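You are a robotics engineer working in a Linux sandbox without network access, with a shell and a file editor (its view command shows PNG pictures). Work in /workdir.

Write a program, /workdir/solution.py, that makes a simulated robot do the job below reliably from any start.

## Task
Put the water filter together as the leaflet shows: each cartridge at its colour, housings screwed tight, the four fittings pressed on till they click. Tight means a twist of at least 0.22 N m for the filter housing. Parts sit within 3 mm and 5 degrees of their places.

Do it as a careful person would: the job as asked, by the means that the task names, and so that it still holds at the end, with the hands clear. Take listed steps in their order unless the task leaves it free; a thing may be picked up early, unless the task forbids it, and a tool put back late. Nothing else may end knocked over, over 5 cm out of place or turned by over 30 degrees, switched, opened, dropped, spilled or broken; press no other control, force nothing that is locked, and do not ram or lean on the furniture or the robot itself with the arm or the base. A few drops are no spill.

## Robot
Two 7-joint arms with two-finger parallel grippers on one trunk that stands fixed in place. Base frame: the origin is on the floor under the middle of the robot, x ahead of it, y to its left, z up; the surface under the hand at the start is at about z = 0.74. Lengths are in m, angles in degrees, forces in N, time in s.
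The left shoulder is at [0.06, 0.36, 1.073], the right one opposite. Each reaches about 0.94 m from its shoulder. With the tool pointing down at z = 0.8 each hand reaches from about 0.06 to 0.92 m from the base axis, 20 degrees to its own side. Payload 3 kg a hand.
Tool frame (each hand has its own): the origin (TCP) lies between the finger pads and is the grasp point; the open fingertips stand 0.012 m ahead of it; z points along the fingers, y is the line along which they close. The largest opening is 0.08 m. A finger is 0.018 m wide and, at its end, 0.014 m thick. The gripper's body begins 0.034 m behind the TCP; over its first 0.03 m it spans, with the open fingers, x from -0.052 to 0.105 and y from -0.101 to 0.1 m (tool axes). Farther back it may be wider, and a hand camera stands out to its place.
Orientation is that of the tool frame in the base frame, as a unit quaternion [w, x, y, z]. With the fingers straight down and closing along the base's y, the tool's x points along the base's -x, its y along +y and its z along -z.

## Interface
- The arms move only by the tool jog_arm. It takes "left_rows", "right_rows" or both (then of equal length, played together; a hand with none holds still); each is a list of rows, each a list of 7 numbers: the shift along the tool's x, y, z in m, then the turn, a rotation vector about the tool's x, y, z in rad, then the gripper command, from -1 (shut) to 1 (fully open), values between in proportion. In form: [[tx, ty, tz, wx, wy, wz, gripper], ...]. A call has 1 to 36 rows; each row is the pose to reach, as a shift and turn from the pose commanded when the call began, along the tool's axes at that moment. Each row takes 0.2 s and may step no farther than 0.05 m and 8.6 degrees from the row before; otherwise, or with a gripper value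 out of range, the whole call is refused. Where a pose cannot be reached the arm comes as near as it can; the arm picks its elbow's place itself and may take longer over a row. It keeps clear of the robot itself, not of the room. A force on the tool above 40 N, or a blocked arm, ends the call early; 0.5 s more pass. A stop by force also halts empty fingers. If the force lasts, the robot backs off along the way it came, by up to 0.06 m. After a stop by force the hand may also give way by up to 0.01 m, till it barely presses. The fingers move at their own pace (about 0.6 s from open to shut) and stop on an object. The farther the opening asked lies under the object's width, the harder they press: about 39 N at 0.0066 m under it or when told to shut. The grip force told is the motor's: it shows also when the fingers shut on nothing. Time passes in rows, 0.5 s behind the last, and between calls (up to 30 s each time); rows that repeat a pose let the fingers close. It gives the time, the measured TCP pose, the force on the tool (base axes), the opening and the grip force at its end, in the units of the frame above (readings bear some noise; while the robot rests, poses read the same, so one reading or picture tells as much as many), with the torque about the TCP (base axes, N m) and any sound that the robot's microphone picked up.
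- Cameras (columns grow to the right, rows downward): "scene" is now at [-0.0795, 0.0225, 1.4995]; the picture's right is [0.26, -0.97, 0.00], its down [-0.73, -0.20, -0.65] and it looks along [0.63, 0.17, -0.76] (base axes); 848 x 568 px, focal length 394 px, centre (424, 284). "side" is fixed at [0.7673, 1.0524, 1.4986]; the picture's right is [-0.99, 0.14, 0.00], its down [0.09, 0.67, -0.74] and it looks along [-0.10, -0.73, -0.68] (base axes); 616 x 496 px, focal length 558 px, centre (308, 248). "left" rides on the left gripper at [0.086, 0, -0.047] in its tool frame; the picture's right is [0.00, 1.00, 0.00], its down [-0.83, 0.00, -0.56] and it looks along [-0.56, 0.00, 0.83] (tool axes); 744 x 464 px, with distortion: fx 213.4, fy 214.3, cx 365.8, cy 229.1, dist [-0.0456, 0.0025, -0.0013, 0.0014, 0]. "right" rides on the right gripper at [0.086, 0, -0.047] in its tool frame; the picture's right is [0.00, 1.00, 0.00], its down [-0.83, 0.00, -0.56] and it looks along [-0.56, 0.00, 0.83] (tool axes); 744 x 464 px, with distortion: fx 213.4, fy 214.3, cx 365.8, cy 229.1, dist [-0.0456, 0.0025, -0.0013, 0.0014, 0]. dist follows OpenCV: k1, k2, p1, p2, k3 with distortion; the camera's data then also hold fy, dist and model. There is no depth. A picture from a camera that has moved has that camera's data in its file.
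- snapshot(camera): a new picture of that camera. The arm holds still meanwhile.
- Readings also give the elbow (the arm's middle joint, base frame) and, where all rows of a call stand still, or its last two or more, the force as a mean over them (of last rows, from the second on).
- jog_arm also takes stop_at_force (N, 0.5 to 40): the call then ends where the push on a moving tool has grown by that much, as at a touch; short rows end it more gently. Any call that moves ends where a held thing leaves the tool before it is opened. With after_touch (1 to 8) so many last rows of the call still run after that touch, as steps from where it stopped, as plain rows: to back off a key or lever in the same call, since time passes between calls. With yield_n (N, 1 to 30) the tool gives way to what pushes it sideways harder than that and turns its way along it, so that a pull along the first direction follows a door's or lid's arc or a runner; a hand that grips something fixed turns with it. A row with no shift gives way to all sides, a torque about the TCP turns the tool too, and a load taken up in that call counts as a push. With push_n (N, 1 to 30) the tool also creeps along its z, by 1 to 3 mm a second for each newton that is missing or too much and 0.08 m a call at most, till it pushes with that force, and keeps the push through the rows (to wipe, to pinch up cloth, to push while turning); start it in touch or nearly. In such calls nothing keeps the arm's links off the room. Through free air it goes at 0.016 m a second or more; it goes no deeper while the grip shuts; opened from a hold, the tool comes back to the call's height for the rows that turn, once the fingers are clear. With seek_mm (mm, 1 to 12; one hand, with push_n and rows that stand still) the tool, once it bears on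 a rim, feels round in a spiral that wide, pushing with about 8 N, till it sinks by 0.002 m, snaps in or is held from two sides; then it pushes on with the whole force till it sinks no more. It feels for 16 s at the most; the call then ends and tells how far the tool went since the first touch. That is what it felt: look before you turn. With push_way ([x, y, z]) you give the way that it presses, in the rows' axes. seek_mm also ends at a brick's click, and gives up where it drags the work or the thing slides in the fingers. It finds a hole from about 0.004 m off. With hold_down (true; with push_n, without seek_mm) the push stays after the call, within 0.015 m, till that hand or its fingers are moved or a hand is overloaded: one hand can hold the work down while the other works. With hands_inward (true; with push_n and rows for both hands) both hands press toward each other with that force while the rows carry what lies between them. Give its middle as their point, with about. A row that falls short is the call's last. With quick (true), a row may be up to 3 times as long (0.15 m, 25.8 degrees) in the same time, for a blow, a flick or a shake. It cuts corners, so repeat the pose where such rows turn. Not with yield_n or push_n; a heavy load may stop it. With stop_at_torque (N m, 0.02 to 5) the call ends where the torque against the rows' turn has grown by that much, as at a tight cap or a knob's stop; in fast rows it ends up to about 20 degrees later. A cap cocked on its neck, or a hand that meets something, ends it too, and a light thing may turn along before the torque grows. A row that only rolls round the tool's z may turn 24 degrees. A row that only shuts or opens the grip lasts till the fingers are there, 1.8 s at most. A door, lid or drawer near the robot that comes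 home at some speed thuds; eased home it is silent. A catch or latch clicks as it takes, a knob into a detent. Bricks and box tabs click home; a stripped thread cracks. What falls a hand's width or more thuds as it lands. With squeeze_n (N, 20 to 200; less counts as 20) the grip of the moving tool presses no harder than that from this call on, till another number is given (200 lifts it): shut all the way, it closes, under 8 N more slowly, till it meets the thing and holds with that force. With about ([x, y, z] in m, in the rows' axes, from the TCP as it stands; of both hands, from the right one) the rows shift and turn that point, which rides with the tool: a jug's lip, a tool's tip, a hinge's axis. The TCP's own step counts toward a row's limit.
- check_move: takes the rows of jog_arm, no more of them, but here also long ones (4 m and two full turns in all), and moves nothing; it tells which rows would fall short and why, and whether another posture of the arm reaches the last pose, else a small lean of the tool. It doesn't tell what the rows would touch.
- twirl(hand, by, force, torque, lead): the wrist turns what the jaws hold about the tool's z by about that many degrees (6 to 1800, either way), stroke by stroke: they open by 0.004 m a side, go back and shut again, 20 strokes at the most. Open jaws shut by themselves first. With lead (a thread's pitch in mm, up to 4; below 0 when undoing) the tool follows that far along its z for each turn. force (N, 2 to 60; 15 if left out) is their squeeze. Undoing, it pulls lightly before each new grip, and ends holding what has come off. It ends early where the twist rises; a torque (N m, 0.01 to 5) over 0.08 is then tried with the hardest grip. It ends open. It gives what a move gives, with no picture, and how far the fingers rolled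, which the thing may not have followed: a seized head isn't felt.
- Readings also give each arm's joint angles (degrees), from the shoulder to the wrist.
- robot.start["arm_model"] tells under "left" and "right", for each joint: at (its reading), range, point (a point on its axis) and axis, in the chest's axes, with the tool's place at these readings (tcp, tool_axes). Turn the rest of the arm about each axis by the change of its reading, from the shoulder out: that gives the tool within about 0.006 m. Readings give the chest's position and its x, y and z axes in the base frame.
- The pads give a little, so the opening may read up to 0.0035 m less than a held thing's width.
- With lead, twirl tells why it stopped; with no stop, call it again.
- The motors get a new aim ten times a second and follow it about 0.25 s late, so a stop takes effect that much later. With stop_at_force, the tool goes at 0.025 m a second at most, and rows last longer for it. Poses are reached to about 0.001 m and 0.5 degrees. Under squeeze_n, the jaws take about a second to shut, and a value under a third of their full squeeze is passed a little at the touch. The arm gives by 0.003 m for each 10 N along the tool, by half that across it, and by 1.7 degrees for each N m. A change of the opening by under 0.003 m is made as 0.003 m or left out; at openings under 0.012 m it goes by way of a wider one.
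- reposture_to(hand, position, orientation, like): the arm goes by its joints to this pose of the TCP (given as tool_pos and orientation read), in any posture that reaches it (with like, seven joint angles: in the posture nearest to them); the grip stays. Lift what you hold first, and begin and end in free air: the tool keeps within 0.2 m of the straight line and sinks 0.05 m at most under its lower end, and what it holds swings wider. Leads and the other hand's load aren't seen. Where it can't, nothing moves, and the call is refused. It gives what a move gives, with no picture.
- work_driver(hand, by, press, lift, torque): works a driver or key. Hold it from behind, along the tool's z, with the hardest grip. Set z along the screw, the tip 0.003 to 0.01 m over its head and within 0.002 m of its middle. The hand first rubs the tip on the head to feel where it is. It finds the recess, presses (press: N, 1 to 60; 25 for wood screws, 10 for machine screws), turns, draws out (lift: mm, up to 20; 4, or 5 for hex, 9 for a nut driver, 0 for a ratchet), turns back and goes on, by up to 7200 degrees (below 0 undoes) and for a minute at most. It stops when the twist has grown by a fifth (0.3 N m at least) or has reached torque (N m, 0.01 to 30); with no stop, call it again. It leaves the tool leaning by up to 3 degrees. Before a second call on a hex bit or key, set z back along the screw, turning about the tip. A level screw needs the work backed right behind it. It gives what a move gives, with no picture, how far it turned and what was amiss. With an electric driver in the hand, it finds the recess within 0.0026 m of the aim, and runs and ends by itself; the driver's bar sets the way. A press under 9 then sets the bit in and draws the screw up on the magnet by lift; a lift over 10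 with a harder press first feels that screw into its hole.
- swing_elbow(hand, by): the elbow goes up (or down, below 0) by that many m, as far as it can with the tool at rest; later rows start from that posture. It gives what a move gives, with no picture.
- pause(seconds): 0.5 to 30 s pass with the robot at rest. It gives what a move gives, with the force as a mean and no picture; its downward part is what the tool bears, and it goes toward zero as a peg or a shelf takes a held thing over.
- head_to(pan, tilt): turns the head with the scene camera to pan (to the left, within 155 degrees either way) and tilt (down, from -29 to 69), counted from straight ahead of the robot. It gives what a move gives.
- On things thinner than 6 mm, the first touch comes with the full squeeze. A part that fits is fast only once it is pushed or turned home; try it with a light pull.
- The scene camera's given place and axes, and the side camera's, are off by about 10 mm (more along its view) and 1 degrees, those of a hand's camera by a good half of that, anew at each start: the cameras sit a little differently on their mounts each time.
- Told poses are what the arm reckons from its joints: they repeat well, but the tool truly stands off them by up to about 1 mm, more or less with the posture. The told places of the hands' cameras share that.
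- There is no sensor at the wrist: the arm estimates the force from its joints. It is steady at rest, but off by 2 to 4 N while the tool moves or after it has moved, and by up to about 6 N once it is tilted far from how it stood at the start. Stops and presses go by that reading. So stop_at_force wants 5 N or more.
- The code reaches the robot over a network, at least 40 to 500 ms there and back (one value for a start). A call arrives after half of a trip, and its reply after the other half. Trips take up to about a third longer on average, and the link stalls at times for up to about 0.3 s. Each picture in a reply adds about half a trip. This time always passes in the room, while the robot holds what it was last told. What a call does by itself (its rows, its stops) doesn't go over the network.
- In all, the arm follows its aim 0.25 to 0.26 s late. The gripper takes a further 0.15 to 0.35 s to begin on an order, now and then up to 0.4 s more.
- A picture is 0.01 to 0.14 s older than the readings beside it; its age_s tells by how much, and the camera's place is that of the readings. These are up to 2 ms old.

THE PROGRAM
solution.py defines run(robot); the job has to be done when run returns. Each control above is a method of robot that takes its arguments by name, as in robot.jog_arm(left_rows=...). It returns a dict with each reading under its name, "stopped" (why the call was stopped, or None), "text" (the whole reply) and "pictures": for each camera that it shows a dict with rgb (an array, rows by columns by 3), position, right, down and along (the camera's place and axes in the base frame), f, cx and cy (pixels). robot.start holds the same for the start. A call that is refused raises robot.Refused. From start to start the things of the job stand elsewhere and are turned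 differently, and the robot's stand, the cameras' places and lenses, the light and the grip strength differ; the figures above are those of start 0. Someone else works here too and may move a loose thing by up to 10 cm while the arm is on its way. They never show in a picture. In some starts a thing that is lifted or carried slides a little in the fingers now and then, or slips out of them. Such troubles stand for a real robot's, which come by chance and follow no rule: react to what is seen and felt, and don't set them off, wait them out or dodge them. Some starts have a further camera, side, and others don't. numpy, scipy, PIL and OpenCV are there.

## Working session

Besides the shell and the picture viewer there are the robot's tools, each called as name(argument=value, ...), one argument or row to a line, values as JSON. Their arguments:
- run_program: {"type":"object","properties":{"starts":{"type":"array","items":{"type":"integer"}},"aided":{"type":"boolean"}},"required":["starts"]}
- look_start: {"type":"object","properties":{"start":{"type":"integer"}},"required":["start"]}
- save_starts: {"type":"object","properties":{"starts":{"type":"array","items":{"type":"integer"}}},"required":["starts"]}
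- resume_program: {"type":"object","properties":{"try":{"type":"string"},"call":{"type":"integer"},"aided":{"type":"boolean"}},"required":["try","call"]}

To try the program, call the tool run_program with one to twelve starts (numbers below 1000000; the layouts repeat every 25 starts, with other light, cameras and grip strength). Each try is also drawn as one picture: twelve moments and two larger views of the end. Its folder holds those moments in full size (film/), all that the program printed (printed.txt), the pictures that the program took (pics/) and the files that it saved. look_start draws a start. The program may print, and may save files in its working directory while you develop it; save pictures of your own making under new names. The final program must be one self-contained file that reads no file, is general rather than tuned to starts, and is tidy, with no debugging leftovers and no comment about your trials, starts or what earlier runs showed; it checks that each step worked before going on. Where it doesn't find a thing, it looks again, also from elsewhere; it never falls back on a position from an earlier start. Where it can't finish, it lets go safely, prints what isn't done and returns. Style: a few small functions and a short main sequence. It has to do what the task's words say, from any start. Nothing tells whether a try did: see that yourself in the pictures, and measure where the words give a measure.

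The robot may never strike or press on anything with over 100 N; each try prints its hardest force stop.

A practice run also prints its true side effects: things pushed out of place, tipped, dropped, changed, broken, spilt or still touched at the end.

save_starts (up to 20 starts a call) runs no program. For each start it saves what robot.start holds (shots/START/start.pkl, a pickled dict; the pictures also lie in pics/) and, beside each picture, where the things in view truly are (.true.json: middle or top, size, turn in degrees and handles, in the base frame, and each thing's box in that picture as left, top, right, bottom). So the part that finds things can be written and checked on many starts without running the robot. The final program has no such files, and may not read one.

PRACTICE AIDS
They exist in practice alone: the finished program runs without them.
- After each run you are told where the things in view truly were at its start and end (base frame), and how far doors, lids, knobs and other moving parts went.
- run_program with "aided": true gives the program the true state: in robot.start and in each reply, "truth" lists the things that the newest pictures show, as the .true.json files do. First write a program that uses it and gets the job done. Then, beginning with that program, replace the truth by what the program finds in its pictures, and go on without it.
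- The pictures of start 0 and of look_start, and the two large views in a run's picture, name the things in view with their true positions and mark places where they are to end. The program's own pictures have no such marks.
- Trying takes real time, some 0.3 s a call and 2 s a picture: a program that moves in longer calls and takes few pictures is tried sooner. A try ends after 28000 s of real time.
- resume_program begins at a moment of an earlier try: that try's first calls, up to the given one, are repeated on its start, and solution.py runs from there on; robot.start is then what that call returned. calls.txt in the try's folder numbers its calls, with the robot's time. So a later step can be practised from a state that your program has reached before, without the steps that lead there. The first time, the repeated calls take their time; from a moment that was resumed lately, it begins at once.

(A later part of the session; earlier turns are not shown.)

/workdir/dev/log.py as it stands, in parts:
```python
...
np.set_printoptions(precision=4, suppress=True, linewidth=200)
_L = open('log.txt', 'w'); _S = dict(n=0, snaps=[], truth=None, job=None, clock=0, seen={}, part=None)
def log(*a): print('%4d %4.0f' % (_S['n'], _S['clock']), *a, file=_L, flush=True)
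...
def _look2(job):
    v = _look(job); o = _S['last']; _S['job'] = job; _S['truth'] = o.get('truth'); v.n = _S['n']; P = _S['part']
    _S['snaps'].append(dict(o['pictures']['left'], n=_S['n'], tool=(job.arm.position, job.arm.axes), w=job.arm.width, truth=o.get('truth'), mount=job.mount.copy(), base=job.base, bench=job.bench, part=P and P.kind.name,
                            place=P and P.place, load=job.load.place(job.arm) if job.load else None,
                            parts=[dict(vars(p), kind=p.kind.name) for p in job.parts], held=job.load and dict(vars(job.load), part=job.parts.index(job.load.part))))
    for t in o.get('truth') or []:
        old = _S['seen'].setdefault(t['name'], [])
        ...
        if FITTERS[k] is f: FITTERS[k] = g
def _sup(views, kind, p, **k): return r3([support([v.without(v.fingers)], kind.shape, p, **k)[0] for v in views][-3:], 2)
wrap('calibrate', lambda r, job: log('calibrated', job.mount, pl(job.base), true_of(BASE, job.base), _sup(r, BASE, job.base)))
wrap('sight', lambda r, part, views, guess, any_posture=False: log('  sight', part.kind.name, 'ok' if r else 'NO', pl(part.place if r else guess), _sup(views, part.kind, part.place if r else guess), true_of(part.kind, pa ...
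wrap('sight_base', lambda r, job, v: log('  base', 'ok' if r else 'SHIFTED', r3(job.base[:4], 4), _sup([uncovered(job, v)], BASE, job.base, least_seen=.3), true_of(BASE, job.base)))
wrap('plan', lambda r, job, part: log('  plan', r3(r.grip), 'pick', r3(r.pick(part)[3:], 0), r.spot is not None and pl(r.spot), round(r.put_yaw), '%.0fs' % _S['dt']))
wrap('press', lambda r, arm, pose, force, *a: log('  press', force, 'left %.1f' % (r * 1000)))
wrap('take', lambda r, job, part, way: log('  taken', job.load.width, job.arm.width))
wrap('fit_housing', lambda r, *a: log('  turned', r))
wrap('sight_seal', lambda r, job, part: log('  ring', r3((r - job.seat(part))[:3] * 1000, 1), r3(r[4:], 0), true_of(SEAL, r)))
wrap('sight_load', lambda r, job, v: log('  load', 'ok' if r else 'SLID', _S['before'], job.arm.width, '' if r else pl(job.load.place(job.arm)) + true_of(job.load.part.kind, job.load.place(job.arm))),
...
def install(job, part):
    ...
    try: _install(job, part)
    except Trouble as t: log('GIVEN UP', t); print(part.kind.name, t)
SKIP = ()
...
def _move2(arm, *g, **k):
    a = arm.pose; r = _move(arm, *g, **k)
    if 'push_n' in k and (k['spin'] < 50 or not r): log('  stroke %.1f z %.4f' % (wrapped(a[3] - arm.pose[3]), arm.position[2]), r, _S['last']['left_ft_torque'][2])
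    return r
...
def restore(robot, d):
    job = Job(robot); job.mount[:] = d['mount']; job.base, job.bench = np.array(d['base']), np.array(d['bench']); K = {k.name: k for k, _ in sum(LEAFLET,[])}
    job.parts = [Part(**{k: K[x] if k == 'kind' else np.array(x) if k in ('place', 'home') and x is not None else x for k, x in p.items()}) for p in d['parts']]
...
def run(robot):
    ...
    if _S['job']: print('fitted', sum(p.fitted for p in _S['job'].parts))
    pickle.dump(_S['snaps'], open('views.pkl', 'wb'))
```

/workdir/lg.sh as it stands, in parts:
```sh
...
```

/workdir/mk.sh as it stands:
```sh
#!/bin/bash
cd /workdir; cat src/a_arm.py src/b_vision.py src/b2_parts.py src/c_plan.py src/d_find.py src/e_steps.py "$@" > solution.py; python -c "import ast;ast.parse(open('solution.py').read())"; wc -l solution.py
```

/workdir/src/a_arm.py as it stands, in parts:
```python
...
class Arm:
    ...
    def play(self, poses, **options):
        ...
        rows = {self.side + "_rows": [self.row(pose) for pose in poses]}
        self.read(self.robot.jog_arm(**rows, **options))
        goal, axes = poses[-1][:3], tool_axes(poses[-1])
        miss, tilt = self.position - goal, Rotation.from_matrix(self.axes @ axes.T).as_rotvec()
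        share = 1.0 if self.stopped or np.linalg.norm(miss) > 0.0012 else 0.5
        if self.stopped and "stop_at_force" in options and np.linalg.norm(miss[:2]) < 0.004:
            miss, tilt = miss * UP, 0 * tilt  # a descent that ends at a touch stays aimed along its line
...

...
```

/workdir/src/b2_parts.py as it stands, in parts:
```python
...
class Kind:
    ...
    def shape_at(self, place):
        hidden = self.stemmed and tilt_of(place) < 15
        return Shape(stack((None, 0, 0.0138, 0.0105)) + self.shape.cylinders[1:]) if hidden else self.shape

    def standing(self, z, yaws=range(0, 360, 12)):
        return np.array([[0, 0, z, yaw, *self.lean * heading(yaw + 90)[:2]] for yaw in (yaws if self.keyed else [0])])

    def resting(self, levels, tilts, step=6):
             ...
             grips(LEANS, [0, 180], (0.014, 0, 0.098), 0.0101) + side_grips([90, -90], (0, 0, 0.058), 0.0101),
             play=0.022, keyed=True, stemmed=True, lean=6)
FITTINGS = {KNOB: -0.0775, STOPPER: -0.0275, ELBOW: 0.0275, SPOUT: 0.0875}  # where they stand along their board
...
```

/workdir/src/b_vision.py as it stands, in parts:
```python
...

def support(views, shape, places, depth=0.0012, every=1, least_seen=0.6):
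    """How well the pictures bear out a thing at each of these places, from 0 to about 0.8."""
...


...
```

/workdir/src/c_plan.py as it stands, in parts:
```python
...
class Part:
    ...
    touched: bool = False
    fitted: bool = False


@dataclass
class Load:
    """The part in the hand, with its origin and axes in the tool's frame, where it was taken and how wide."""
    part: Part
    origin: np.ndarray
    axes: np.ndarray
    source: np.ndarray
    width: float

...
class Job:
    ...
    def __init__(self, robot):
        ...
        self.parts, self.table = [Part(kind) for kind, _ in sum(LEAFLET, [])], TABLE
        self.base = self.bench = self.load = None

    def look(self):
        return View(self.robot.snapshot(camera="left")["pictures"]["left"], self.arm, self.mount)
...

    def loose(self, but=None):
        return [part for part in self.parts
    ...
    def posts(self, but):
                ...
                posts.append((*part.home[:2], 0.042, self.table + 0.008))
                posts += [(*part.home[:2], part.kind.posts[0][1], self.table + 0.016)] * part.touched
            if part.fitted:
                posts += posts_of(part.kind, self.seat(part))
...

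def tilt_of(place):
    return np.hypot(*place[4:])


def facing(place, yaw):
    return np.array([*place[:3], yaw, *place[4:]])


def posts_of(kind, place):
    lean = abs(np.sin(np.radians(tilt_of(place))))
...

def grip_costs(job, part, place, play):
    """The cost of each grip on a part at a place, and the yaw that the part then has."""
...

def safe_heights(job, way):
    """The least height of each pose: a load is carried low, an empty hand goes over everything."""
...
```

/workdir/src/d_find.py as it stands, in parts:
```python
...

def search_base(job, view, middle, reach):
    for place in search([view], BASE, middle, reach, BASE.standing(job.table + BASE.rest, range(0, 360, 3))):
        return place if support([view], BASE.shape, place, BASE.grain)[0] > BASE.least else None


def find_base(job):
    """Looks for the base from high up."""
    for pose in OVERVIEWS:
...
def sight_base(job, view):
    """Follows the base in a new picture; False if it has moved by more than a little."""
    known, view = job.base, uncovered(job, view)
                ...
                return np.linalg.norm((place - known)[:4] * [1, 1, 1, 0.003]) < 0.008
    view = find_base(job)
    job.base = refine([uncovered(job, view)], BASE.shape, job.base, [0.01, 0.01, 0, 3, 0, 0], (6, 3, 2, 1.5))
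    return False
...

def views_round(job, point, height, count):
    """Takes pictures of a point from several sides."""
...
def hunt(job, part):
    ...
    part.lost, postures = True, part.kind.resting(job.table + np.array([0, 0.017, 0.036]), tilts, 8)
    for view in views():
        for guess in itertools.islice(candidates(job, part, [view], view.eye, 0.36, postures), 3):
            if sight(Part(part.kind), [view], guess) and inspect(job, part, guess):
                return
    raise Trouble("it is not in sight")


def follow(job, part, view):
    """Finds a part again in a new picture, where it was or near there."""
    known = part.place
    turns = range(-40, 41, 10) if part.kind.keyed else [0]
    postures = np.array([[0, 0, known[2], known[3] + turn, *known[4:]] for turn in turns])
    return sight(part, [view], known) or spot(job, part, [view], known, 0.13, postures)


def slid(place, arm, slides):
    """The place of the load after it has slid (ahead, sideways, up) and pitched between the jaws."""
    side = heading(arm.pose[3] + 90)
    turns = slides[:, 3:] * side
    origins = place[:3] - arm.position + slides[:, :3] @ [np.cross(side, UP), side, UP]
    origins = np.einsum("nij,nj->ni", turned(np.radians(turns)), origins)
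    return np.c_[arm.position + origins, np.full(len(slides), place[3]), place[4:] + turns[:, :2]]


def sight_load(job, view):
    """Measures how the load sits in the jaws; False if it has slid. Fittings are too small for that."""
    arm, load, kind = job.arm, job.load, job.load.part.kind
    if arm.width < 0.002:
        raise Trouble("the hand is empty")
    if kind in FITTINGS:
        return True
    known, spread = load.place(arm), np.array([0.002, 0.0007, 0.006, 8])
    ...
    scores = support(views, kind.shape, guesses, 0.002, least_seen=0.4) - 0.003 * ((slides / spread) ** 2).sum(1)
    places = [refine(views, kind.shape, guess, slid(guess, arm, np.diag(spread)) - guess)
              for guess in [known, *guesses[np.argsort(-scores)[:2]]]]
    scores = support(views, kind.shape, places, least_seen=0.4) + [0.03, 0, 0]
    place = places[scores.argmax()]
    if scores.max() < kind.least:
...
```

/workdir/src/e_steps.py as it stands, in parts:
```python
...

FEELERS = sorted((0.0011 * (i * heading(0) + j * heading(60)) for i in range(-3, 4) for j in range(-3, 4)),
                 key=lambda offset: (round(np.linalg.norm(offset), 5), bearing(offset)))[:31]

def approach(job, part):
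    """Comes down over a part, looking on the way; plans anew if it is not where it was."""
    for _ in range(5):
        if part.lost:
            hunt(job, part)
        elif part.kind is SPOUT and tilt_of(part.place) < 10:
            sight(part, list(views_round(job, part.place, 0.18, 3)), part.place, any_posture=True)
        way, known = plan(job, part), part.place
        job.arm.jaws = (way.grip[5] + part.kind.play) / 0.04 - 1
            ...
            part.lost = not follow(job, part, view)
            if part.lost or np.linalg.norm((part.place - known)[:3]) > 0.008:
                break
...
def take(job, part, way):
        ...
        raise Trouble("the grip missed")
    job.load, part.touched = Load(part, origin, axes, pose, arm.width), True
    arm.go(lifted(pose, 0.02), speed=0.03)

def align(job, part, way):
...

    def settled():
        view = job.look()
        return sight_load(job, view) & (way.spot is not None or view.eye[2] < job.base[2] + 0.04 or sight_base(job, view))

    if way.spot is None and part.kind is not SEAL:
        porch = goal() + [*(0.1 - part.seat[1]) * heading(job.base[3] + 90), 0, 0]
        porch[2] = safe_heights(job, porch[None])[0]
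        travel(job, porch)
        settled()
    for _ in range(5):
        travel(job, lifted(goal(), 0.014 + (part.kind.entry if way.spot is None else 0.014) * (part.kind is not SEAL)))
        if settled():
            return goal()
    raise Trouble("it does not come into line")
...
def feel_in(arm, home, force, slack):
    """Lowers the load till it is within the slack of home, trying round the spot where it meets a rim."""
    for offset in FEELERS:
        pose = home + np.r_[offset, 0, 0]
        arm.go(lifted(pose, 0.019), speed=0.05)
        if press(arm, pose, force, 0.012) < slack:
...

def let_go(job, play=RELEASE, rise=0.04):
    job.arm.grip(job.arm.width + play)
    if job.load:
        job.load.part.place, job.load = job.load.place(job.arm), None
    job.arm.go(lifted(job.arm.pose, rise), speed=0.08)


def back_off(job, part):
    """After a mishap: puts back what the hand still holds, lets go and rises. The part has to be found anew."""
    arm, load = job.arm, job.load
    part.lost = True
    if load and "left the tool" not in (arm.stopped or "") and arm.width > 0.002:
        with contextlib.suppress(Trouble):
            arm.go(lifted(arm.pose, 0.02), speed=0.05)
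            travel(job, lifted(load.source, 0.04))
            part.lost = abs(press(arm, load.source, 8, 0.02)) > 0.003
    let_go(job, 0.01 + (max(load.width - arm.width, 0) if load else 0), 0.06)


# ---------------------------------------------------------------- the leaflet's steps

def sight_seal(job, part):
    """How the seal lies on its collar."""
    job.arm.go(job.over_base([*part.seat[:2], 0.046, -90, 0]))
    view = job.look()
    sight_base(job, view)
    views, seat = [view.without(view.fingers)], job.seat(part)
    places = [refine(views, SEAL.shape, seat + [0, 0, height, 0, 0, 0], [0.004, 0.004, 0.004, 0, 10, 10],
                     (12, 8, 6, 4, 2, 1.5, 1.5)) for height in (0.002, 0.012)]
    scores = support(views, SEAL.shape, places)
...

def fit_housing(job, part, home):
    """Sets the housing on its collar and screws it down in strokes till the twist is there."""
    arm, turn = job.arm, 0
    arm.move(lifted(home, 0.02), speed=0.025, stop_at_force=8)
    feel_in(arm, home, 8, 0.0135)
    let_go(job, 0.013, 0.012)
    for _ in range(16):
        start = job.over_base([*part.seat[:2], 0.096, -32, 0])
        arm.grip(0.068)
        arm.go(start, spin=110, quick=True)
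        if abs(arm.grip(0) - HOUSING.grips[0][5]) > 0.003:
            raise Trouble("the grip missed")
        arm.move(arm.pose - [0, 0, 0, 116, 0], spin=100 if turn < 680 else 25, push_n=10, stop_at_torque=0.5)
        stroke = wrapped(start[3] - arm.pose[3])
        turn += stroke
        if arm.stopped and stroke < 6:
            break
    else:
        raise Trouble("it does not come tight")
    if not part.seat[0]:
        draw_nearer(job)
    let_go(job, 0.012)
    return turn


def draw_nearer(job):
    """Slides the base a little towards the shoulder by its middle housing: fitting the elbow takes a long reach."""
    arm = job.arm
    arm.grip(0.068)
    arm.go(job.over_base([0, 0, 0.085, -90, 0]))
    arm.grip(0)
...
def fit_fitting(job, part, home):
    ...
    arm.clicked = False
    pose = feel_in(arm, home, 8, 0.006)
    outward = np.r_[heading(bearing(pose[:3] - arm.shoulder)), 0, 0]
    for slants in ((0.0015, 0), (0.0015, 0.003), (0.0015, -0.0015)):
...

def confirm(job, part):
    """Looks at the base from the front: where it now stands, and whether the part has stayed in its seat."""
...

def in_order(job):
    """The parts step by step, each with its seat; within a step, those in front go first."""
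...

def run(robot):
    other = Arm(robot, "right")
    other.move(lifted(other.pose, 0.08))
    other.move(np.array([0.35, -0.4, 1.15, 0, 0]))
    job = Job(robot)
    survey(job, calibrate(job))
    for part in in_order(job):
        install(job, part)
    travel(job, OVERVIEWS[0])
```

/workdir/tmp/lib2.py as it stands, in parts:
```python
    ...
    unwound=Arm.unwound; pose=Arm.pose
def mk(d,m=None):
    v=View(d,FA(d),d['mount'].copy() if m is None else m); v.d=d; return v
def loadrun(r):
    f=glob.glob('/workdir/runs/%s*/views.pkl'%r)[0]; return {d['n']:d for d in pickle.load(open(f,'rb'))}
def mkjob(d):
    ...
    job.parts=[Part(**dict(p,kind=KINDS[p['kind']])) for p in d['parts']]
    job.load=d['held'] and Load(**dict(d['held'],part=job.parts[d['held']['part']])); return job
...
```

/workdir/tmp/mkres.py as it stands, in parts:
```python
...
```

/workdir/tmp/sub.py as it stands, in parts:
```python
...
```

```bash
cd /workdir && cat > tmp/ed1.py <<'E'
exec(open('/workdir/tmp/sub.py').read())
sub('src/a_arm.py',
'''        self.read(self.robot.jog_arm(**rows, **options))
''','''        try:
            self.read(self.robot.jog_arm(**rows, **options))
        except self.robot.Refused as refusal:
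            raise Trouble(refusal) from None
''')
sub('src/b2_parts.py',
'''             play=0.022, keyed=True, stemmed=True, lean=6)''','''             play=0.036, keyed=True, stemmed=True, lean=6)''',
'''    def standing(self, z, yaws=range(0, 360, 12)):
        return np.array([[0, 0, z, yaw, *self.lean * heading(yaw + 90)[:2]] for yaw in (yaws if self.keyed else [0])])
''','''    def standing(self, point, yaws=(0,)):
        return np.array([[*point[:3], yaw, *self.lean * heading(yaw + 90)[:2]] for yaw in yaws])

    def spun(self, place, turn):
        """The place after a turn about its own axis or, if it leans in a holder, about the upright."""
        if self.lean and upright(place):
            return self.standing(place, [place[3] + turn])[0]
        return place + [0, 0, 0, turn, 0, 0]
''',
'''        hidden = self.stemmed and tilt_of(place) < 15
''','''        hidden = self.stemmed and upright(place)
''')
sub('src/b_vision.py',
'''def support(views''','''def tilt_of(place):
    return np.hypot(*place[4:])


def upright(place):
    return tilt_of(place) < 15


def support(views''')
sub('src/c_plan.py',
'''    """The part in the hand, with its origin and axes in the tool's frame, where it was taken and how wide."""
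    part: Part
    origin: np.ndarray
    axes: np.ndarray
    source: np.ndarray
''','''    """The part in the hand, with its origin and axes in the tool's frame and the width of the grip."""
    part: Part
    origin: np.ndarray
    axes: np.ndarray
''',
'''    fitted: bool = False

''','''    fitted: bool = False  # it sits in its seat
    done: bool = False

''',
'''        self.base = self.bench = self.load = None
''','''        self.base = self.bench = self.load = None
        self.board = Part(BOARD)
''',
'''    def loose(self, but=None):''','''    def holder(self, kind):
        return placed(np.array([FITTINGS[kind], 0, 0]), self.board.place)

    def socket(self, part):
        """Where a fitting can stand between two grips: the spout loose in its port, others in the stopper's holder."""
        return self.seat(part)[:3] + 0.002 * UP if part.kind is SPOUT else self.holder(STOPPER)

    def loose(self, but=None):''',
'''                posts += [(*part.home[:2], part.kind.posts[0][1], self.table + 0.016)] * part.touched
''','''                posts += [(*part.home[:2], 0.0285, self.table + 0.016)] * (part.touched and part.kind is SEAL)
                posts += [(*part.home[:2], 0.0105, self.table + 0.022)] * part.kind.stemmed
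''',
('def tilt_of(place)','def posts_of'),'',
('def grip_costs','def safe_heights'),'''def grip_costs(job, part, place, play, swings=(0,)):
    """The cost of each grip on a part at a place, and by how much the part counts as turned for it."""
    kind = part.kind
    turns = np.array(swings) if kind.keyed else AZIMUTHS + bearing(place[4:]) - place[3]
    places = np.array([kind.spun(place, turn) if turn else place for turn in turns])
    costs = np.full((len(kind.grips), len(turns)), np.inf)
    for row, grip in zip(costs, np.array(kind.grips)):
        poses, slant = grasp_poses(places, grip)
        fair = (slant < 0.35) & (np.abs(poses[:, 4]) < 60)
        if fair.any():
            row[fair] = pose_costs(job, poses[fair], part, grip[5] + play) + 100 * slant[fair] ** 2
    costs += kind.keyed * np.abs(turns) / 10
    return costs.min(1), turns[costs.argmin(1)]


def spare_places(job, part):
    """Where a part can be set down to be gripped anew: in a socket, or where a tall part has stood."""
    kind, lying = part.kind, tilt_of(part.place) > 45
    places = [np.r_[job.socket(part), yaw, 0, 0] for yaw in (AZIMUTHS if kind.keyed else [0]) if kind.stemmed]
    spots = [other.home for other in job.parts if other.touched and not other.kind.rest]
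    spots += [part.place] * bool(lying and part.place[2] < job.table + 0.03)
    posts, postures = job.posts(part), kind.resting([job.table], [0] * (not kind.stemmed) + [90] * bool(lying), 30)
    for spot, posture in itertools.product(spots, postures):
        place = posture + [*spot[:2], 0, 0, 0, 0]
        if clearance(job, kind.cloud(place) * [1, 1, 0] + UP * (job.table + 0.004), posts) > 0.003:
            places.append(place)
    return places


@dataclass
class Plan:
    grip: np.ndarray
    pick_turn: float
    spot: np.ndarray  # where the part goes; None for its seat
    put_turn: float

    def pick(self, part):
        return grasp_poses(part.kind.spun(part.place, self.pick_turn), self.grip)[0]

    def put(self, job, part):
        place = job.target(part) if self.spot is None else self.spot
        if self.spot is not None and part.kind.stemmed and upright(place):
            place = np.r_[job.socket(part), place[3:]]
        return place + [0, 0, 0, self.put_turn, 0, 0]


def plan(job, part):
    """Chooses the grip, and where the part goes with it: to its seat, or to a place on the way there."""
    kind = part.kind
    swings = range(-20, 21, 5) if kind is SPOUT and upright(part.place) else [0]  # the jaws turn it as they shut
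    pick, pick_turns = grip_costs(job, part, part.place, kind.play, swings)
    if kind is SEAL and tilt_of(part.place) < 10 and np.isfinite(pick[0]):
        pick[1:] = np.inf
    puts, spots = [grip_costs(job, part, job.target(part), RELEASE)], [None]
    if kind is SPOUT:
        puts[0][0][2 * len(LEANS):] = np.inf  # it is pressed on by its top
    if (pick + puts[0][0]).min() > 14 and kind is not SEAL:
        spots += spare_places(job, part)
        puts += [grip_costs(job, part, spot, kind.play) for spot in spots[1:]]
    put, put_turns = np.swapaxes(puts, 0, 1)
    onward = np.r_[0, np.full(len(spots) - 1, np.inf)]
    for _ in range(2):
        onward = np.minimum(onward, 6 + (put + (put + onward[:, None]).min(0)).min(1))
    costs = pick + put + onward[:, None]
    spot, grip = np.unravel_index(costs.argmin(), costs.shape)
    if np.isinf(costs.min()):
        raise Trouble("the hand finds no room")
    return Plan(np.array(kind.grips[grip]), pick_turns[grip], spots[spot], put_turns[spot, grip])


''')
sub('src/d_find.py',
('def search_base','def find_base'),'''def search_base(job, view, middle, reach):
    postures = BASE.standing(UP * (job.table + BASE.rest), range(0, 360, 3))
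    for place in search([view], BASE, grid(middle, reach, BASE.grain), postures):
        return place if support([view], BASE.shape, place, BASE.grain)[0] > BASE.least else None


''',
'''    """Follows the base in a new picture; False if it has moved by more than a little."""''',
'''    """Follows the base in a new picture; False if it has moved by more than a little or is not in view."""''',
('    view = find_base(job)\n    job.base = refine([uncovered','def views_round'),'''    if not job.load:
        view = uncovered(job, find_base(job))
        job.base = refine([view], BASE.shape, job.base, [0.01, 0.01, 0, 3, 0, 0], (6, 3, 2, 1.5))
    return False


def match(job, kind, views, guess, any_posture=False):
    """Fits a part near a guess; gives how well the pictures bear it out, and its place."""
    shape, views = kind.shape_at(guess), [view.without(view.fingers) for view in views]
    freedom = np.array([0.004, 0.004, 0.004, 8 * kind.keyed, 8, 8])
    level = freedom * [1, 1, 0, 1, 0, 0]
    place = refine(views, shape, guess, freedom if any_posture else level, (6, 4, 2, 1.5, 1.5))
    for z in job.table + np.array([kind.rest, 0, BOARD.rest, BASE.rest]):
        if any_posture and tilt_of(place) < 5 and abs(place[2] - z) < 0.002:
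            place = refine(views, shape, np.r_[place[:2], z, place[3], 0, 0], level, (2, 1.5))
            break
    scores = [support([view], shape, place)[0] for view in views]
    return (np.median(scores) if any_posture else max(scores)) * (kind.cloud(place)[:, 2].min() > job.table - 0.004), place


def sight(job, part, views, guesses, any_posture=False):
    """Takes the best of some guesses as the place of a part; False if the pictures bear none out."""
    matches = [match(job, part.kind, views, guess, any_posture) for guess in guesses]
    score, place = max(matches, key=lambda pair: pair[0], default=(0, None))
    if score > part.kind.least:
        part.place, part.lost = place, False
        part.home = part.home if part.touched else place
    return score > part.kind.least


def candidates(job, part, views, middle, reach, postures):
    """The likeliest places of a part round a point, but for those that other things take up."""
    ports = [BASE.shape.rims[:, :3][BASE.shape.rims[:, 1] * sign > 0] for sign in (1, -1)] + [circle(*TAP, 0, 0.012)]
    views = [uncovered(job, view, part.seat and part.seat[:2]).without(placed(port, job.base) for port in ports)
             for view in views]
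    spots = grid(middle, reach, part.kind.grain)
    x, y = ((spots - job.bench[:2]) @ place_axes(job.bench)[:2, :2]).T
    guesses = itertools.islice(search(views, part.kind, spots[(np.abs(x) < 0.55) & (y > -0.13)], postures), 10)
    return [guess for guess in guesses
            if all(np.linalg.norm((guess - other.place)[:2]) > 0.02 for other in job.loose(part))][:4]


def spot(job, part, views, middle, reach, postures, any_posture=False):
    return sight(job, part, views, candidates(job, part, views, middle, reach, postures), any_posture)


def spot_laid_out(job, part, views):
    """Searches for a part as it is laid out. The elbow and the spout stand in line with the knob and the stopper."""
    kind, row = part.kind, {other.kind: other.place for other in job.loose()}
    if not kind.keyed:
        return spot(job, part, views, job.base, 0.55, kind.standing(UP * (job.table + kind.rest)))
    guide = STOPPER if kind is ELBOW else ELBOW
    if KNOB not in row or guide not in row:
        return False
    yaw = bearing(row[guide] - row[KNOB])
    job.board.place = BOARD.standing([*(row[guide][:3] - FITTINGS[guide] * heading(yaw))[:2], job.table + BOARD.rest], [yaw])[0]
    if kind is ELBOW:
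        return spot(job, part, views, job.holder(kind), 0.004, kind.standing(UP * (job.table + kind.rest), [yaw + 90]))
    part.place = part.home = kind.standing(job.holder(kind), [yaw + 90])[0]  # it is looked at when its turn comes
    return True


def survey(job, views):
    """Goes from lookout to lookout till all parts are found."""
    wanted = sorted(job.parts, key=lambda part: part.kind.keyed)
    for count, pose in enumerate(LOOKOUTS, 1):
        travel(job, job.over_base(pose))
        views.append(job.look())
        if count >= 3:
            wanted = [part for part in wanted if not spot_laid_out(job, part, views)]
            if not wanted:
                return
    for part in wanted:
        if not spot_laid_out(job, part, views):
            hunt(job, part)


''',
('    for view in views():\n        for guess in itertools.islice(candidates','def slid'),'''    for view in views():
        if part.kind is SPOUT and any(follow_spout(job, part, view, in_port) for in_port in (False, True)):
            return
        for guess in candidates(job, part, [view], view.eye, 0.36, postures):
            if match(job, part.kind, [view], guess)[0] > part.kind.least and inspect(job, part, guess):
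                return
    raise Trouble("it is not in sight")


def follow_spout(job, part, view, in_port):
    """The spout mirrors its surroundings: its stem is placed by the holder or port, and the picture tells its yaw."""
    if not in_port:
        follow(job, job.board, view)
    places = SPOUT.standing(job.socket(part) if in_port else job.holder(SPOUT), part.place[3] + np.arange(0, 360, 5))
    scores = support([view.without(view.fingers)], SPOUT.shape_at(places[0]), places)
    if scores.max() > SPOUT.least:
        part.place, part.lost = places[0 if scores[0] > max(scores.max() - 0.15, SPOUT.least) else scores.argmax()], False
    return scores.max() > SPOUT.least


def follow(job, part, view):
    """Finds a part again in a new picture, where it was or near there."""
    known = part.place
    if part.kind is SPOUT and upright(known):
        return follow_spout(job, part, view, known[2] > job.base[2])
    turns = range(-40, 41, 10) if part.kind.keyed else [0]
    postures = np.array([[0, 0, known[2], known[3] + turn, *known[4:]] for turn in turns])
    return sight(job, part, [view], [known]) or spot(job, part, [view], known, 0.13, postures)


''',
'''    places = [refine(views, kind.shape, guess, slid(guess, arm, np.diag(spread)) - guess)
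              for guess in [known, *guesses[np.argsort(-scores)[:2]]]]
    scores = support(views, kind.shape, places, least_seen=0.4) + [0.03, 0, 0]
''','''    places = [known] + [refine(views, kind.shape, guess, slid(guess, arm, np.diag(spread)) - guess)
                        for guess in [known, *guesses[np.argsort(-scores)[:2]]]]
    scores = support(views, kind.shape, places, least_seen=0.4) + [0.12, 0.03, 0, 0]
''')
sub('src/e_steps.py',
('FEELERS =','def approach'),'''# Offsets (ahead, sideways) at which a seat is felt for; a part is known less well along the jaws than between them.
FEELERS = sorted(itertools.product(np.arange(-5, 6) * 0.0015, np.arange(-2, 3) * 0.0013),
                 key=lambda offset: np.hypot(offset[0], 1.7 * offset[1]))


''',
'''        elif part.kind is SPOUT and tilt_of(part.place) < 10:
            sight(part, list(views_round(job, part.place, 0.18, 3)), part.place, any_posture=True)
''','',
'''            if part.lost or np.linalg.norm((part.place - known)[:3]) > 0.008:''',
'''            if part.lost or np.linalg.norm((part.place - known)[:4] * [1, 1, 1, 0.0005]) > 0.008:''',
'''    job.load, part.touched = Load(part, origin, axes, pose, arm.width), True
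''','''    part.place = part.kind.spun(part.place, way.pick_turn)
    job.load, part.touched = Load(part, origin, axes, arm.width), True
''',
('    def settled():','    for _ in range(5):\n        travel(job, lifted(goal()'),'''    def settled():
        view = job.look()
        if way.spot is not None and part.kind.stemmed:
            sight(job, job.board, [uncovered(job, view)], [job.board.place])
        return sight_load(job, view) & (not on_base or view.eye[2] < job.base[2] + 0.04 or sight_base(job, view))

    on_base = way.put(job, part)[2] > job.base[2] - 0.001
    if on_base and part.kind is not SEAL:
        porch = goal() + [*(0.1 - part.seat[1]) * heading(job.base[3] + 90), 0, 0]
        porch[2] = safe_heights(job, porch[None])[0]
        travel(job, porch)
        settled()
''',
'''    for offset in FEELERS:
        pose = home + np.r_[offset, 0, 0]
''','''    for ahead, side in FEELERS:
        pose = home + np.r_[ahead * heading(home[3]) + side * heading(home[3] + 90), 0, 0]
''',
('def let_go','# ---------------------------------------------------------------- the leaflet'),'''def let_go(job, play=RELEASE, rise=0.04):
    job.arm.grip(job.arm.width + play)
    if job.load:
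        job.load.part.place, job.load = job.load.place(job.arm), None
    job.arm.go(lifted(job.arm.pose, rise), speed=0.08)


def set_down(job, place):
    """Lowers the load to a place where it stands or lies by itself, and lets it go."""
    part = job.load.part
    feel_in(job.arm, job.load.pose_for(place), 8, 0.008 if part.kind.stemmed and upright(place) else 0.02)
    let_go(job, 0.01)
    part.place = place


def back_off(job, part):
    """After a mishap: puts back what the hand still holds, or lets go and rises, and the part has to be found anew."""
    arm, load = job.arm, job.load
    if load and "left the tool" not in (arm.stopped or "") and arm.width > 0.002:
        with contextlib.suppress(Trouble):
            arm.go(lifted(arm.pose, 0.02), speed=0.05)
            travel(job, lifted(load.pose_for(part.place), 0.03))
            return set_down(job, part.place)
    part.lost = True
    with contextlib.suppress(Trouble):
        let_go(job, 0.01 + (max(load.width - arm.width, 0) if load else 0), 0.06)


''',
('def fit_housing','def draw_nearer'),'''def fit_housing(job, part, home):
    job.arm.move(lifted(home, 0.02), speed=0.025, stop_at_force=8)
    feel_in(job.arm, home, 8, 0.0135)
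    let_go(job, 0.013, 0.012)


def stroke(job, part, spin):
    """Turns a housing on as far as the hand can between its neighbours; True if it is too tight to turn."""
    arm, start = job.arm, job.over_base([*part.seat[:2], 0.096, -32, 0])
    arm.grip(0.068)
    arm.go(start, spin=110, quick=True)
    if abs(arm.grip(0) - HOUSING.grips[0][5]) > 0.003:
        raise Trouble("the grip missed")
    arm.move(arm.pose - [0, 0, 0, 116, 0], spin=spin, push_n=10, stop_at_torque=0.5)
    return bool(arm.stopped) and wrapped(start[3] - arm.pose[3]) < 6


def tighten(job, part):
    """Screws a housing down till the twist is there. One that has missed its thread is drawn up till that catches."""
    travel(job, job.over_base([*part.seat[:2], max(job.arm.position[2] - job.base[2], 0.1), -32, 0]))
    tight = any(stroke(job, part, 100 if count < 6 else 28) for count in range(12))
    if not tight:
        job.arm.move(lifted(job.arm.pose, 0.012), speed=0.004, stop_at_force=8)
    elif not part.seat[0]:
        draw_nearer(job)
    let_go(job, 0.012, 0.04 if tight else 0.012)
    return tight


''',
'''    pose = feel_in(arm, home, 8, 0.006)
''','''    pose = feel_in(arm, home, 8, 0.008)
''',
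('def confirm','def in_order'),'''def face_base(job, part):
    """Looks from the front where the base now stands."""
    travel(job, job.over_base([0.8 * part.seat[0], 0.07, 0.15, -90, 0]))
    view = job.look()
    sight_base(job, view)
    return view


def confirm(job, part):
    """Whether the part is seen in its seat, from the front or else from other sides."""
    views = itertools.chain([face_base(job, part)], views_round(job, job.seat(part), 0.21, 2))
    return any(match(job, part.kind, [view], job.seat(part))[0] > part.kind.least for view in views)


def bring(job, part):
    """Carries a part to its seat, or to a place on the way there; True once it sits in its seat."""
    way = approach(job, part)
    take(job, part, way)
    home = align(job, part, way)
    if way.spot is not None:
        return set_down(job, way.put(job, part))
    FITTERS[part.kind](job, part, home)
    part.fitted = True
    if part.kind not in (SEAL, HOUSING) and not confirm(job, part):
        part.fitted = False
        raise Trouble("it is not in its seat")
    return True


def persist(job, step, part):
    """Repeats a step till it has worked, and backs off after each mishap."""
    for _ in range(8):
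        try:
            if step(job, part):
                return
        except Trouble as trouble:
            print(f"{part.kind.name}: {trouble}")
            back_off(job, part)
            face_base(job, part)
    raise Trouble(f"the {part.kind.name} could not be fitted")


def install(job, part):
    persist(job, bring, part)
    if part.kind is HOUSING:
        persist(job, tighten, part)
        face_base(job, part)
    part.done = True


''',
('def run(robot)','    travel(job, OVERVIEWS[0])'),'''def run(robot):
    other, job = Arm(robot, "right"), Job(robot)
    try:
        other.move(lifted(other.pose, 0.08))
        other.move(np.array([0.35, -0.4, 1.15, 0, 0]))
        survey(job, calibrate(job))
        for part in in_order(job):
            install(job, part)
    except Trouble as trouble:
        print(f"Stopped: {trouble}. Not done:", ", ".join(part.kind.name for part in job.parts if not part.done))
    with contextlib.suppress(Trouble):
    ''')
E
python tmp/ed1.py && tail -20 src/e_steps.py
```

```text
        while step:
            kinds, front = [kind for kind, _ in step], placed(np.array([-0.1, 0.3, 0]), job.base)
            part = min((part for part in job.parts if part.kind in kinds and not part.seat),
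                       key=lambda part: np.linalg.norm(part.place[:3] - front))
            _, part.seat = step.pop(kinds.index(part.kind))
            yield part


def run(robot):
    other, job = Arm(robot, "right"), Job(robot)
    try:
        other.move(lifted(other.pose, 0.08))
        other.move(np.array([0.35, -0.4, 1.15, 0, 0]))
        survey(job, calibrate(job))
        for part in in_order(job):
            install(job, part)
    except Trouble as trouble:
        print(f"Stopped: {trouble}. Not done:", ", ".join(part.kind.name for part in job.parts if not part.done))
    with contextlib.suppress(Trouble):
        travel(job, OVERVIEWS[0])
```

```bash
cd /workdir && cat > tmp/ed2.py <<'E'
exec(open('/workdir/tmp/sub.py').read())
sub('src/e_steps.py',
'''    travel(job, job.over_base([*part.seat[:2], max(job.arm.position[2] - job.base[2], 0.1), -32, 0]))
''','''    job.arm.grip(0.068)
    travel(job, job.over_base([*part.seat[:2], 0.1, -32, 0]))
''')
sub('src/d_find.py',
'''    for z in job.table + np.array([kind.rest, 0, BOARD.rest, BASE.rest]):
''','''    foot = max(-shape.rims[:, 2].min(), 0)
    for z in job.table + np.array([kind.rest, foot, foot + BOARD.rest, foot + BASE.rest]):
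''')
sub('dev/log.py',
'''    _S['snaps'].append(dict(o['pictures']['left'], n=''','''    pickle.dump(dict(o['pictures']['left'], rgb=cv2.imencode('.png', o['pictures']['left']['rgb'])[1], board=job.board.place, n=''',
'''part=job.parts.index(job.load.part))))
''','''part=job.parts.index(job.load.part))), _V); _V.flush()
''',
"_L = open('log.txt', 'w');","_L = open('log.txt', 'w'); _V = open('views.pkl', 'wb');",
("wrap('sight', lambda","wrap('sight_base'"),'''def _sight(r, job, part, views, guesses, any_posture=False):
    p = part.place if r else guesses[0] if len(guesses) else None
    if p is None: return log('  sight', part.kind.name, 'NONE')
    if part.kind.rest or part is _S['part'] or not r or not _S['part']: log('  sight', part.kind.name, 'ok' if r else 'NO', pl(p), _sup(views, part.kind, p), true_of(part.kind, p) if part.kind is not BOARD else '')
wrap('sight', _sight)
wrap('follow_spout', lambda r, job, part, v, port: log('  spout', r, port, pl(part.place), _sup([v], SPOUT, part.place), true_of(SPOUT, part.place)))
wrap('confirm', lambda r, job, part: log('  confirm', r, true_of(part.kind, job.seat(part))))
''',
"kind.shape, p, **k)[0] for v in views]","kind.shape_at(p), p, **k)[0] for v in views]",
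"round(r.put_yaw)","'swing %.0f' % r.pick_turn if part.kind.keyed else ''",
"wrap('fit_housing', lambda r, *a: log('  turned', r))\n","wrap('tighten', lambda r, *a: log('  tight', r, _S.pop('turn', 0)))\n",
"    if 'push_n' in k and","    if 'push_n' in k: _S['turn'] = round(_S.get('turn', 0) + wrapped(a[3] - arm.pose[3]))\n    if 'push_n' in k and",
"    except Trouble as t: log('GIVEN UP', t); print(part.kind.name, t)","    except Trouble as t: log('GIVEN UP', t); print(part.kind.name, t); raise",
"K = {k.name: k","job.board.place = None if d.get('board') is None else np.array(d['board']); K = {k.name: k",
"    pickle.dump(_S['snaps'], open('views.pkl', 'wb'))","")
sub('tmp/lib2.py',
"return {d['n']:d for d in pickle.load(open(f,'rb'))}","""f=open(f,'rb'); D={}
    while True:
        try: d=pickle.load(f)
        except Exception: return D
        for d in d if isinstance(d,list) else [d]: D[d['n']]=d""",
"def mk(d,m=None):\n","def mk(d,m=None):\n    if d['rgb'].ndim<3: d=dict(d,rgb=cv2.imdecode(d['rgb'],1))\n",
"    job.load=d['held'] and Load(**dict(d['held'],part=job.parts[d['held']['part']])); return job",
"    job.board=Part(BOARD,d.get('board')); job.load=d['held'] and Load(**{k:x for k,x in dict(d['held'],part=job.parts[d['held']['part']]).items() if k!='source'}); return job",
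"job.parts.append(Part(k,p,p))\n","p=k.standing(p,[yaw])[0]; p[:2]-=.0056*heading(yaw)[:2]*(k is SPOUT); job.parts.append(Part(k,p,p))\n    st,el=[q.place for q in job.parts if q.kind in(STOPPER,ELBOW)]; job.board=Part(BOARD,np.r_[(st+el)[:2]/2,.748,bearing(el-st),0,0])\n")
sub('tmp/mkres.py',"D={d['n']:d for d in pickle.load(open(glob.glob('/workdir/runs/%s*/views.pkl'%sys.argv[1])[0],'rb'))}","exec(open('/workdir/tmp/lib2.py').read()); D=loadrun(sys.argv[1])","{k:d[k] for k in('mount','base','bench','parts','held')}","{k:d.get(k) for k in('mount','base','bench','parts','held','board')}")
sub('tmp/plan3.py',"Load(part,*in_hand(way.grip),pk,way.grip[5])","Load(part,*in_hand(way.grip),way.grip[5])","            part.place=way.put(job,part)","            part.place=kind.spun(way.put(job,part),0)")
E
python tmp/ed2.py && ./mk.sh dev/log.py && python -m pyflakes solution.py 2>/dev/null | head; python - <<'E'
exec(open('/workdir/tmp/lib2.py').read())
for s in (0,4,9):
    job=layout(s); sp=job.parts[-1].place; print(sp, job.holder(SPOUT))
E
time bash tmp/pall.sh
```

```text
1441 solution.py
[  0.869    0.6331   0.748  126.      -4.8541  -3.5267] [0.8676 0.6361 0.748 ]
[  0.8411   0.6628   0.748  133.      -4.3881  -4.092 ] [0.8381 0.6654 0.748 ]
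[  0.8581   0.6438   0.748  133.      -4.3881  -4.092 ] [0.8562 0.6453 0.748 ]
== 4  black  p50 az -36>-86 c 9,4 0.03/0.05 0.05/0.06 1
== 7  elbow p20 az 52>-180 c 2,9 0.03/0.04 0.06/0.08 1
== 14 green  p45 az -43>-103 c 9,2 0.04/0.05 0.05/0.06 |black  p50 az -53>-93 c 13,4 0.04/0.10 0.05/0.06 1
== 23 elbow p20 az 48>-180 c 2,9 0.03/0.04 0.06/0.08 1
real	6m17.177s
user	11m56.510s
sys	0m0.117s
```

```bash
cd /workdir && cat > tmp/t1.py <<'E'
exec(open('/workdir/tmp/lib2.py').read())
for run in sys.argv[1:]:
    D=loadrun(run); N=sorted(D)
    first=[n for n in N if D[n]['part']][0]
    job=mkjob(D[first]); old=[p.place for p in job.parts]
    for p in job.parts: p.place=p.home=p.seat=None
    views=[mk(D[n],job.mount) for n in N if n<first]; t=time.time()
    for p in sorted(job.parts,key=lambda p:p.kind.keyed): 
        r=spot_laid_out(job,p,views); print(p.kind.name,r,min(np.linalg.norm((p.place-o)[:2]) for o in old if o is not None).round(4) if r else '',end='; ')
    print('%.0fs'%(time.time()-t),job.board.place); board=job.board.place
    for n in N:
        d=D[n]
        if d['held'] and d['part'] not in('stopper','elbow','knob','spout'):
            job=mkjob(d); v=mk(d); b=job.load.place(job.arm)
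            try: r=sight_load(job,v)
            except Trouble as e: r=e
            if r is not True: print(n,d['part'],r,(job.load.place(job.arm)-b))
        if d['part']=='spout' and not d['held']:
            job=mkjob(d); job.board.place=board; p=job.parts[-1]; p.place=SPOUT.standing(job.holder(SPOUT),[board[3]+90])[0]
            print(n,follow(job,p,mk(d)),p.place,job.board.place)
E
python tmp/t1.py 032_start14 & python tmp/t1.py 032_start21 > tmp/o2.txt; wait; head -30 tmp/o2.txt
```

```text
seal True 0.0; seal True 0.0001; seal True 0.0; green cartridge True 0.0001; yellow cartridge True 0.0; black cartridge True 0.0; housing True 0.0; housing True 0.0; housing True 0.0; stopper True 0.0012; knob True 0.0002; elbow True 0.0001; spout True 0.0036; 9s [ 0.7739  0.5966  0.748  44.0359 -0.      0.    ]
544 housing False [ 0.002  -0.0006 -0.0038  0.      1.5028  1.4879]
725 True [  0.8378   0.6563   0.748  134.0359  -4.3134  -4.1707] [ 0.7731  0.5973  0.748  42.3829  0.      0.    ]
728 True [  0.8384   0.6567   0.748  134.0359  -4.3134  -4.1707] [ 0.7737  0.5978  0.748  42.3122  0.      0.    ]
732 True [  0.8383   0.6561   0.748  134.0359  -4.3134  -4.1707] [ 0.7738  0.597   0.748  42.5022  0.      0.    ]
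735 True [  0.8389   0.6562   0.748  489.0359  -4.6605  -3.7788] [ 0.7743  0.5973  0.748  42.3425  0.      0.    ]
737 True [  0.8389   0.6561   0.748  489.0359  -4.6605  -3.7788] [ 0.7742  0.5972  0.748  42.3103  0.      0.    ]
762 False [  0.8368   0.6574   0.748  134.0359  -4.3134  -4.1707] [ 0.7739  0.5966  0.748  44.0359 -0.      0.    ]
seal True 0.0; seal True 0.0; seal True 0.0; green cartridge True 0.0; yellow cartridge True 0.0; black cartridge True 0.0; housing True 0.0; housing True 0.0; housing True 0.0; stopper True 0.0001; knob True 0.0001; elbow True 0.0005; spout True 0.0043; 8s [ 0.7565  0.5483  0.748  36.1143 -0.      0.    ]
179 green cartridge False [ 0.0018 -0.0003 -0.005   0.     -0.0196 -4.9147]
183 green cartridge False [ 0.0011 -0.0013 -0.005   0.     -3.4373 -3.4648]
186 green cartridge False [ 0.0074 -0.007  -0.0024 -0.     -4.6468 -5.5366]
769 True [  0.8344   0.6007   0.748  126.1143  -4.8471  -3.5364] [ 0.7644  0.5482  0.748  36.8781  0.      0.    ]
772 True [  0.8353   0.6006   0.748  126.1143  -4.8471  -3.5364] [ 0.7653  0.5481  0.748  36.8466  0.      0.    ]
776 True [  0.8347   0.6011   0.748  146.1143  -3.3452  -4.9809] [ 0.7647  0.5486  0.748  36.8536  0.      0.    ]
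779 True [  0.835    0.6006   0.748  131.1143  -4.5204  -3.9454] [ 0.765   0.5481  0.748  36.8803  0.      0.    ]
781 True [  0.8351   0.6008   0.748  146.1143  -3.3452  -4.9809] [ 0.7652  0.5482  0.748  36.9165  0.      0.    ]
835 False [  0.8272   0.5999   0.748  126.1143  -4.8471  -3.5364] [ 0.7623  0.5475  0.748  36.9708  0.      0.    ]
```

```bash
cd /workdir && ./lg.sh 032_start14 190 | awk '$1>=530 && $1<=560'; ./lg.sh 032_start21 190 | awk '$1>=170 && $1<=195'
```

```text
 532 879 taken 0.0545 0.0545
 536 885 load ok ([0.26] 'err [-0.8 -0.7 -0.2] tilt 0') 0.0547 
 536 885 FIND BASE
 544 898 base SHIFTED [0.6929 0.2528 0.774 40.8076] [0.22] err [-2.2 0.2 0.0] yaw -0.2 tilt 0
 548 906 load ok ([0.22] 'err [-1.1 -0.5 -0.8] tilt 0') 0.0547 
 548 906 base ok [0.6942 0.2528 0.774 40.7097] [0.59] err [-0.8 0.2 0.0] yaw -0.3 tilt 0
 551 914 press 8 left 10.0
 171 324 taken 0.0369 0.0369
 176 334 load ok ([0.3] 'err [1.7 -0.5 2.0] tilt 1') 0.0367 
 176 334 FIND BASE
 183 352 base SHIFTED [0.6851 0.2712 0.774 40.476] [0.09] err [-0.9 0.6 0.0] yaw 0.5 tilt 0
 186 359 load SLID ([0.33] 'err [-2.1 1.6 2.5] tilt 9') 0.0367 [0.6262 0.2064 0.8021 -40 -5 -5]err [1.0 -1.8 -0.3] tilt 9
 186 359 base ok [0.6865 0.2704 0.774 40.517] [0.53] err [0.4 -0.2 0.0] yaw 0.5 tilt 0
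 188 361 load ok ([0.59] 'err [1.7 -1.8 -0.2] tilt 2') 0.0367 
 188 361 base ok [0.6862 0.2703 0.774 40.5185] [0.55] err [0.2 -0.3 0.0] yaw 0.5 tilt 0
 190 367 press 32 left 0.1
```

```bash
cd /workdir && cat > tmp/t2.py <<'E'
exec(open('/workdir/tmp/lib2.py').read())
ims=[]
for run in ('032_start14','032_start21','031_start0','031_start4'):
    D=loadrun(run); k=0
    for n,d in sorted(D.items()):
        if d['held'] and d['part']=='housing':
            job=mkjob(d); v=mk(d); b=job.load.place(job.arm); k+=1
            if k in(2,4,6): ims.append(draw(v,[(HOUSING.shape,b)],k=1.3,crop=job.arm.position-[0,0,.015],size=260)); cv2.putText(ims[-1],'%s %d p%.0f %.2f'%(run[-2:],n,job.arm.pose[4],support([v],HOUSING.shape,b,least_seen=.4)[0]),(5,20),0,.6,(0,0,255),2)
sheet(ims,4)
E
python tmp/t2.py
```

```text
(no output)
```

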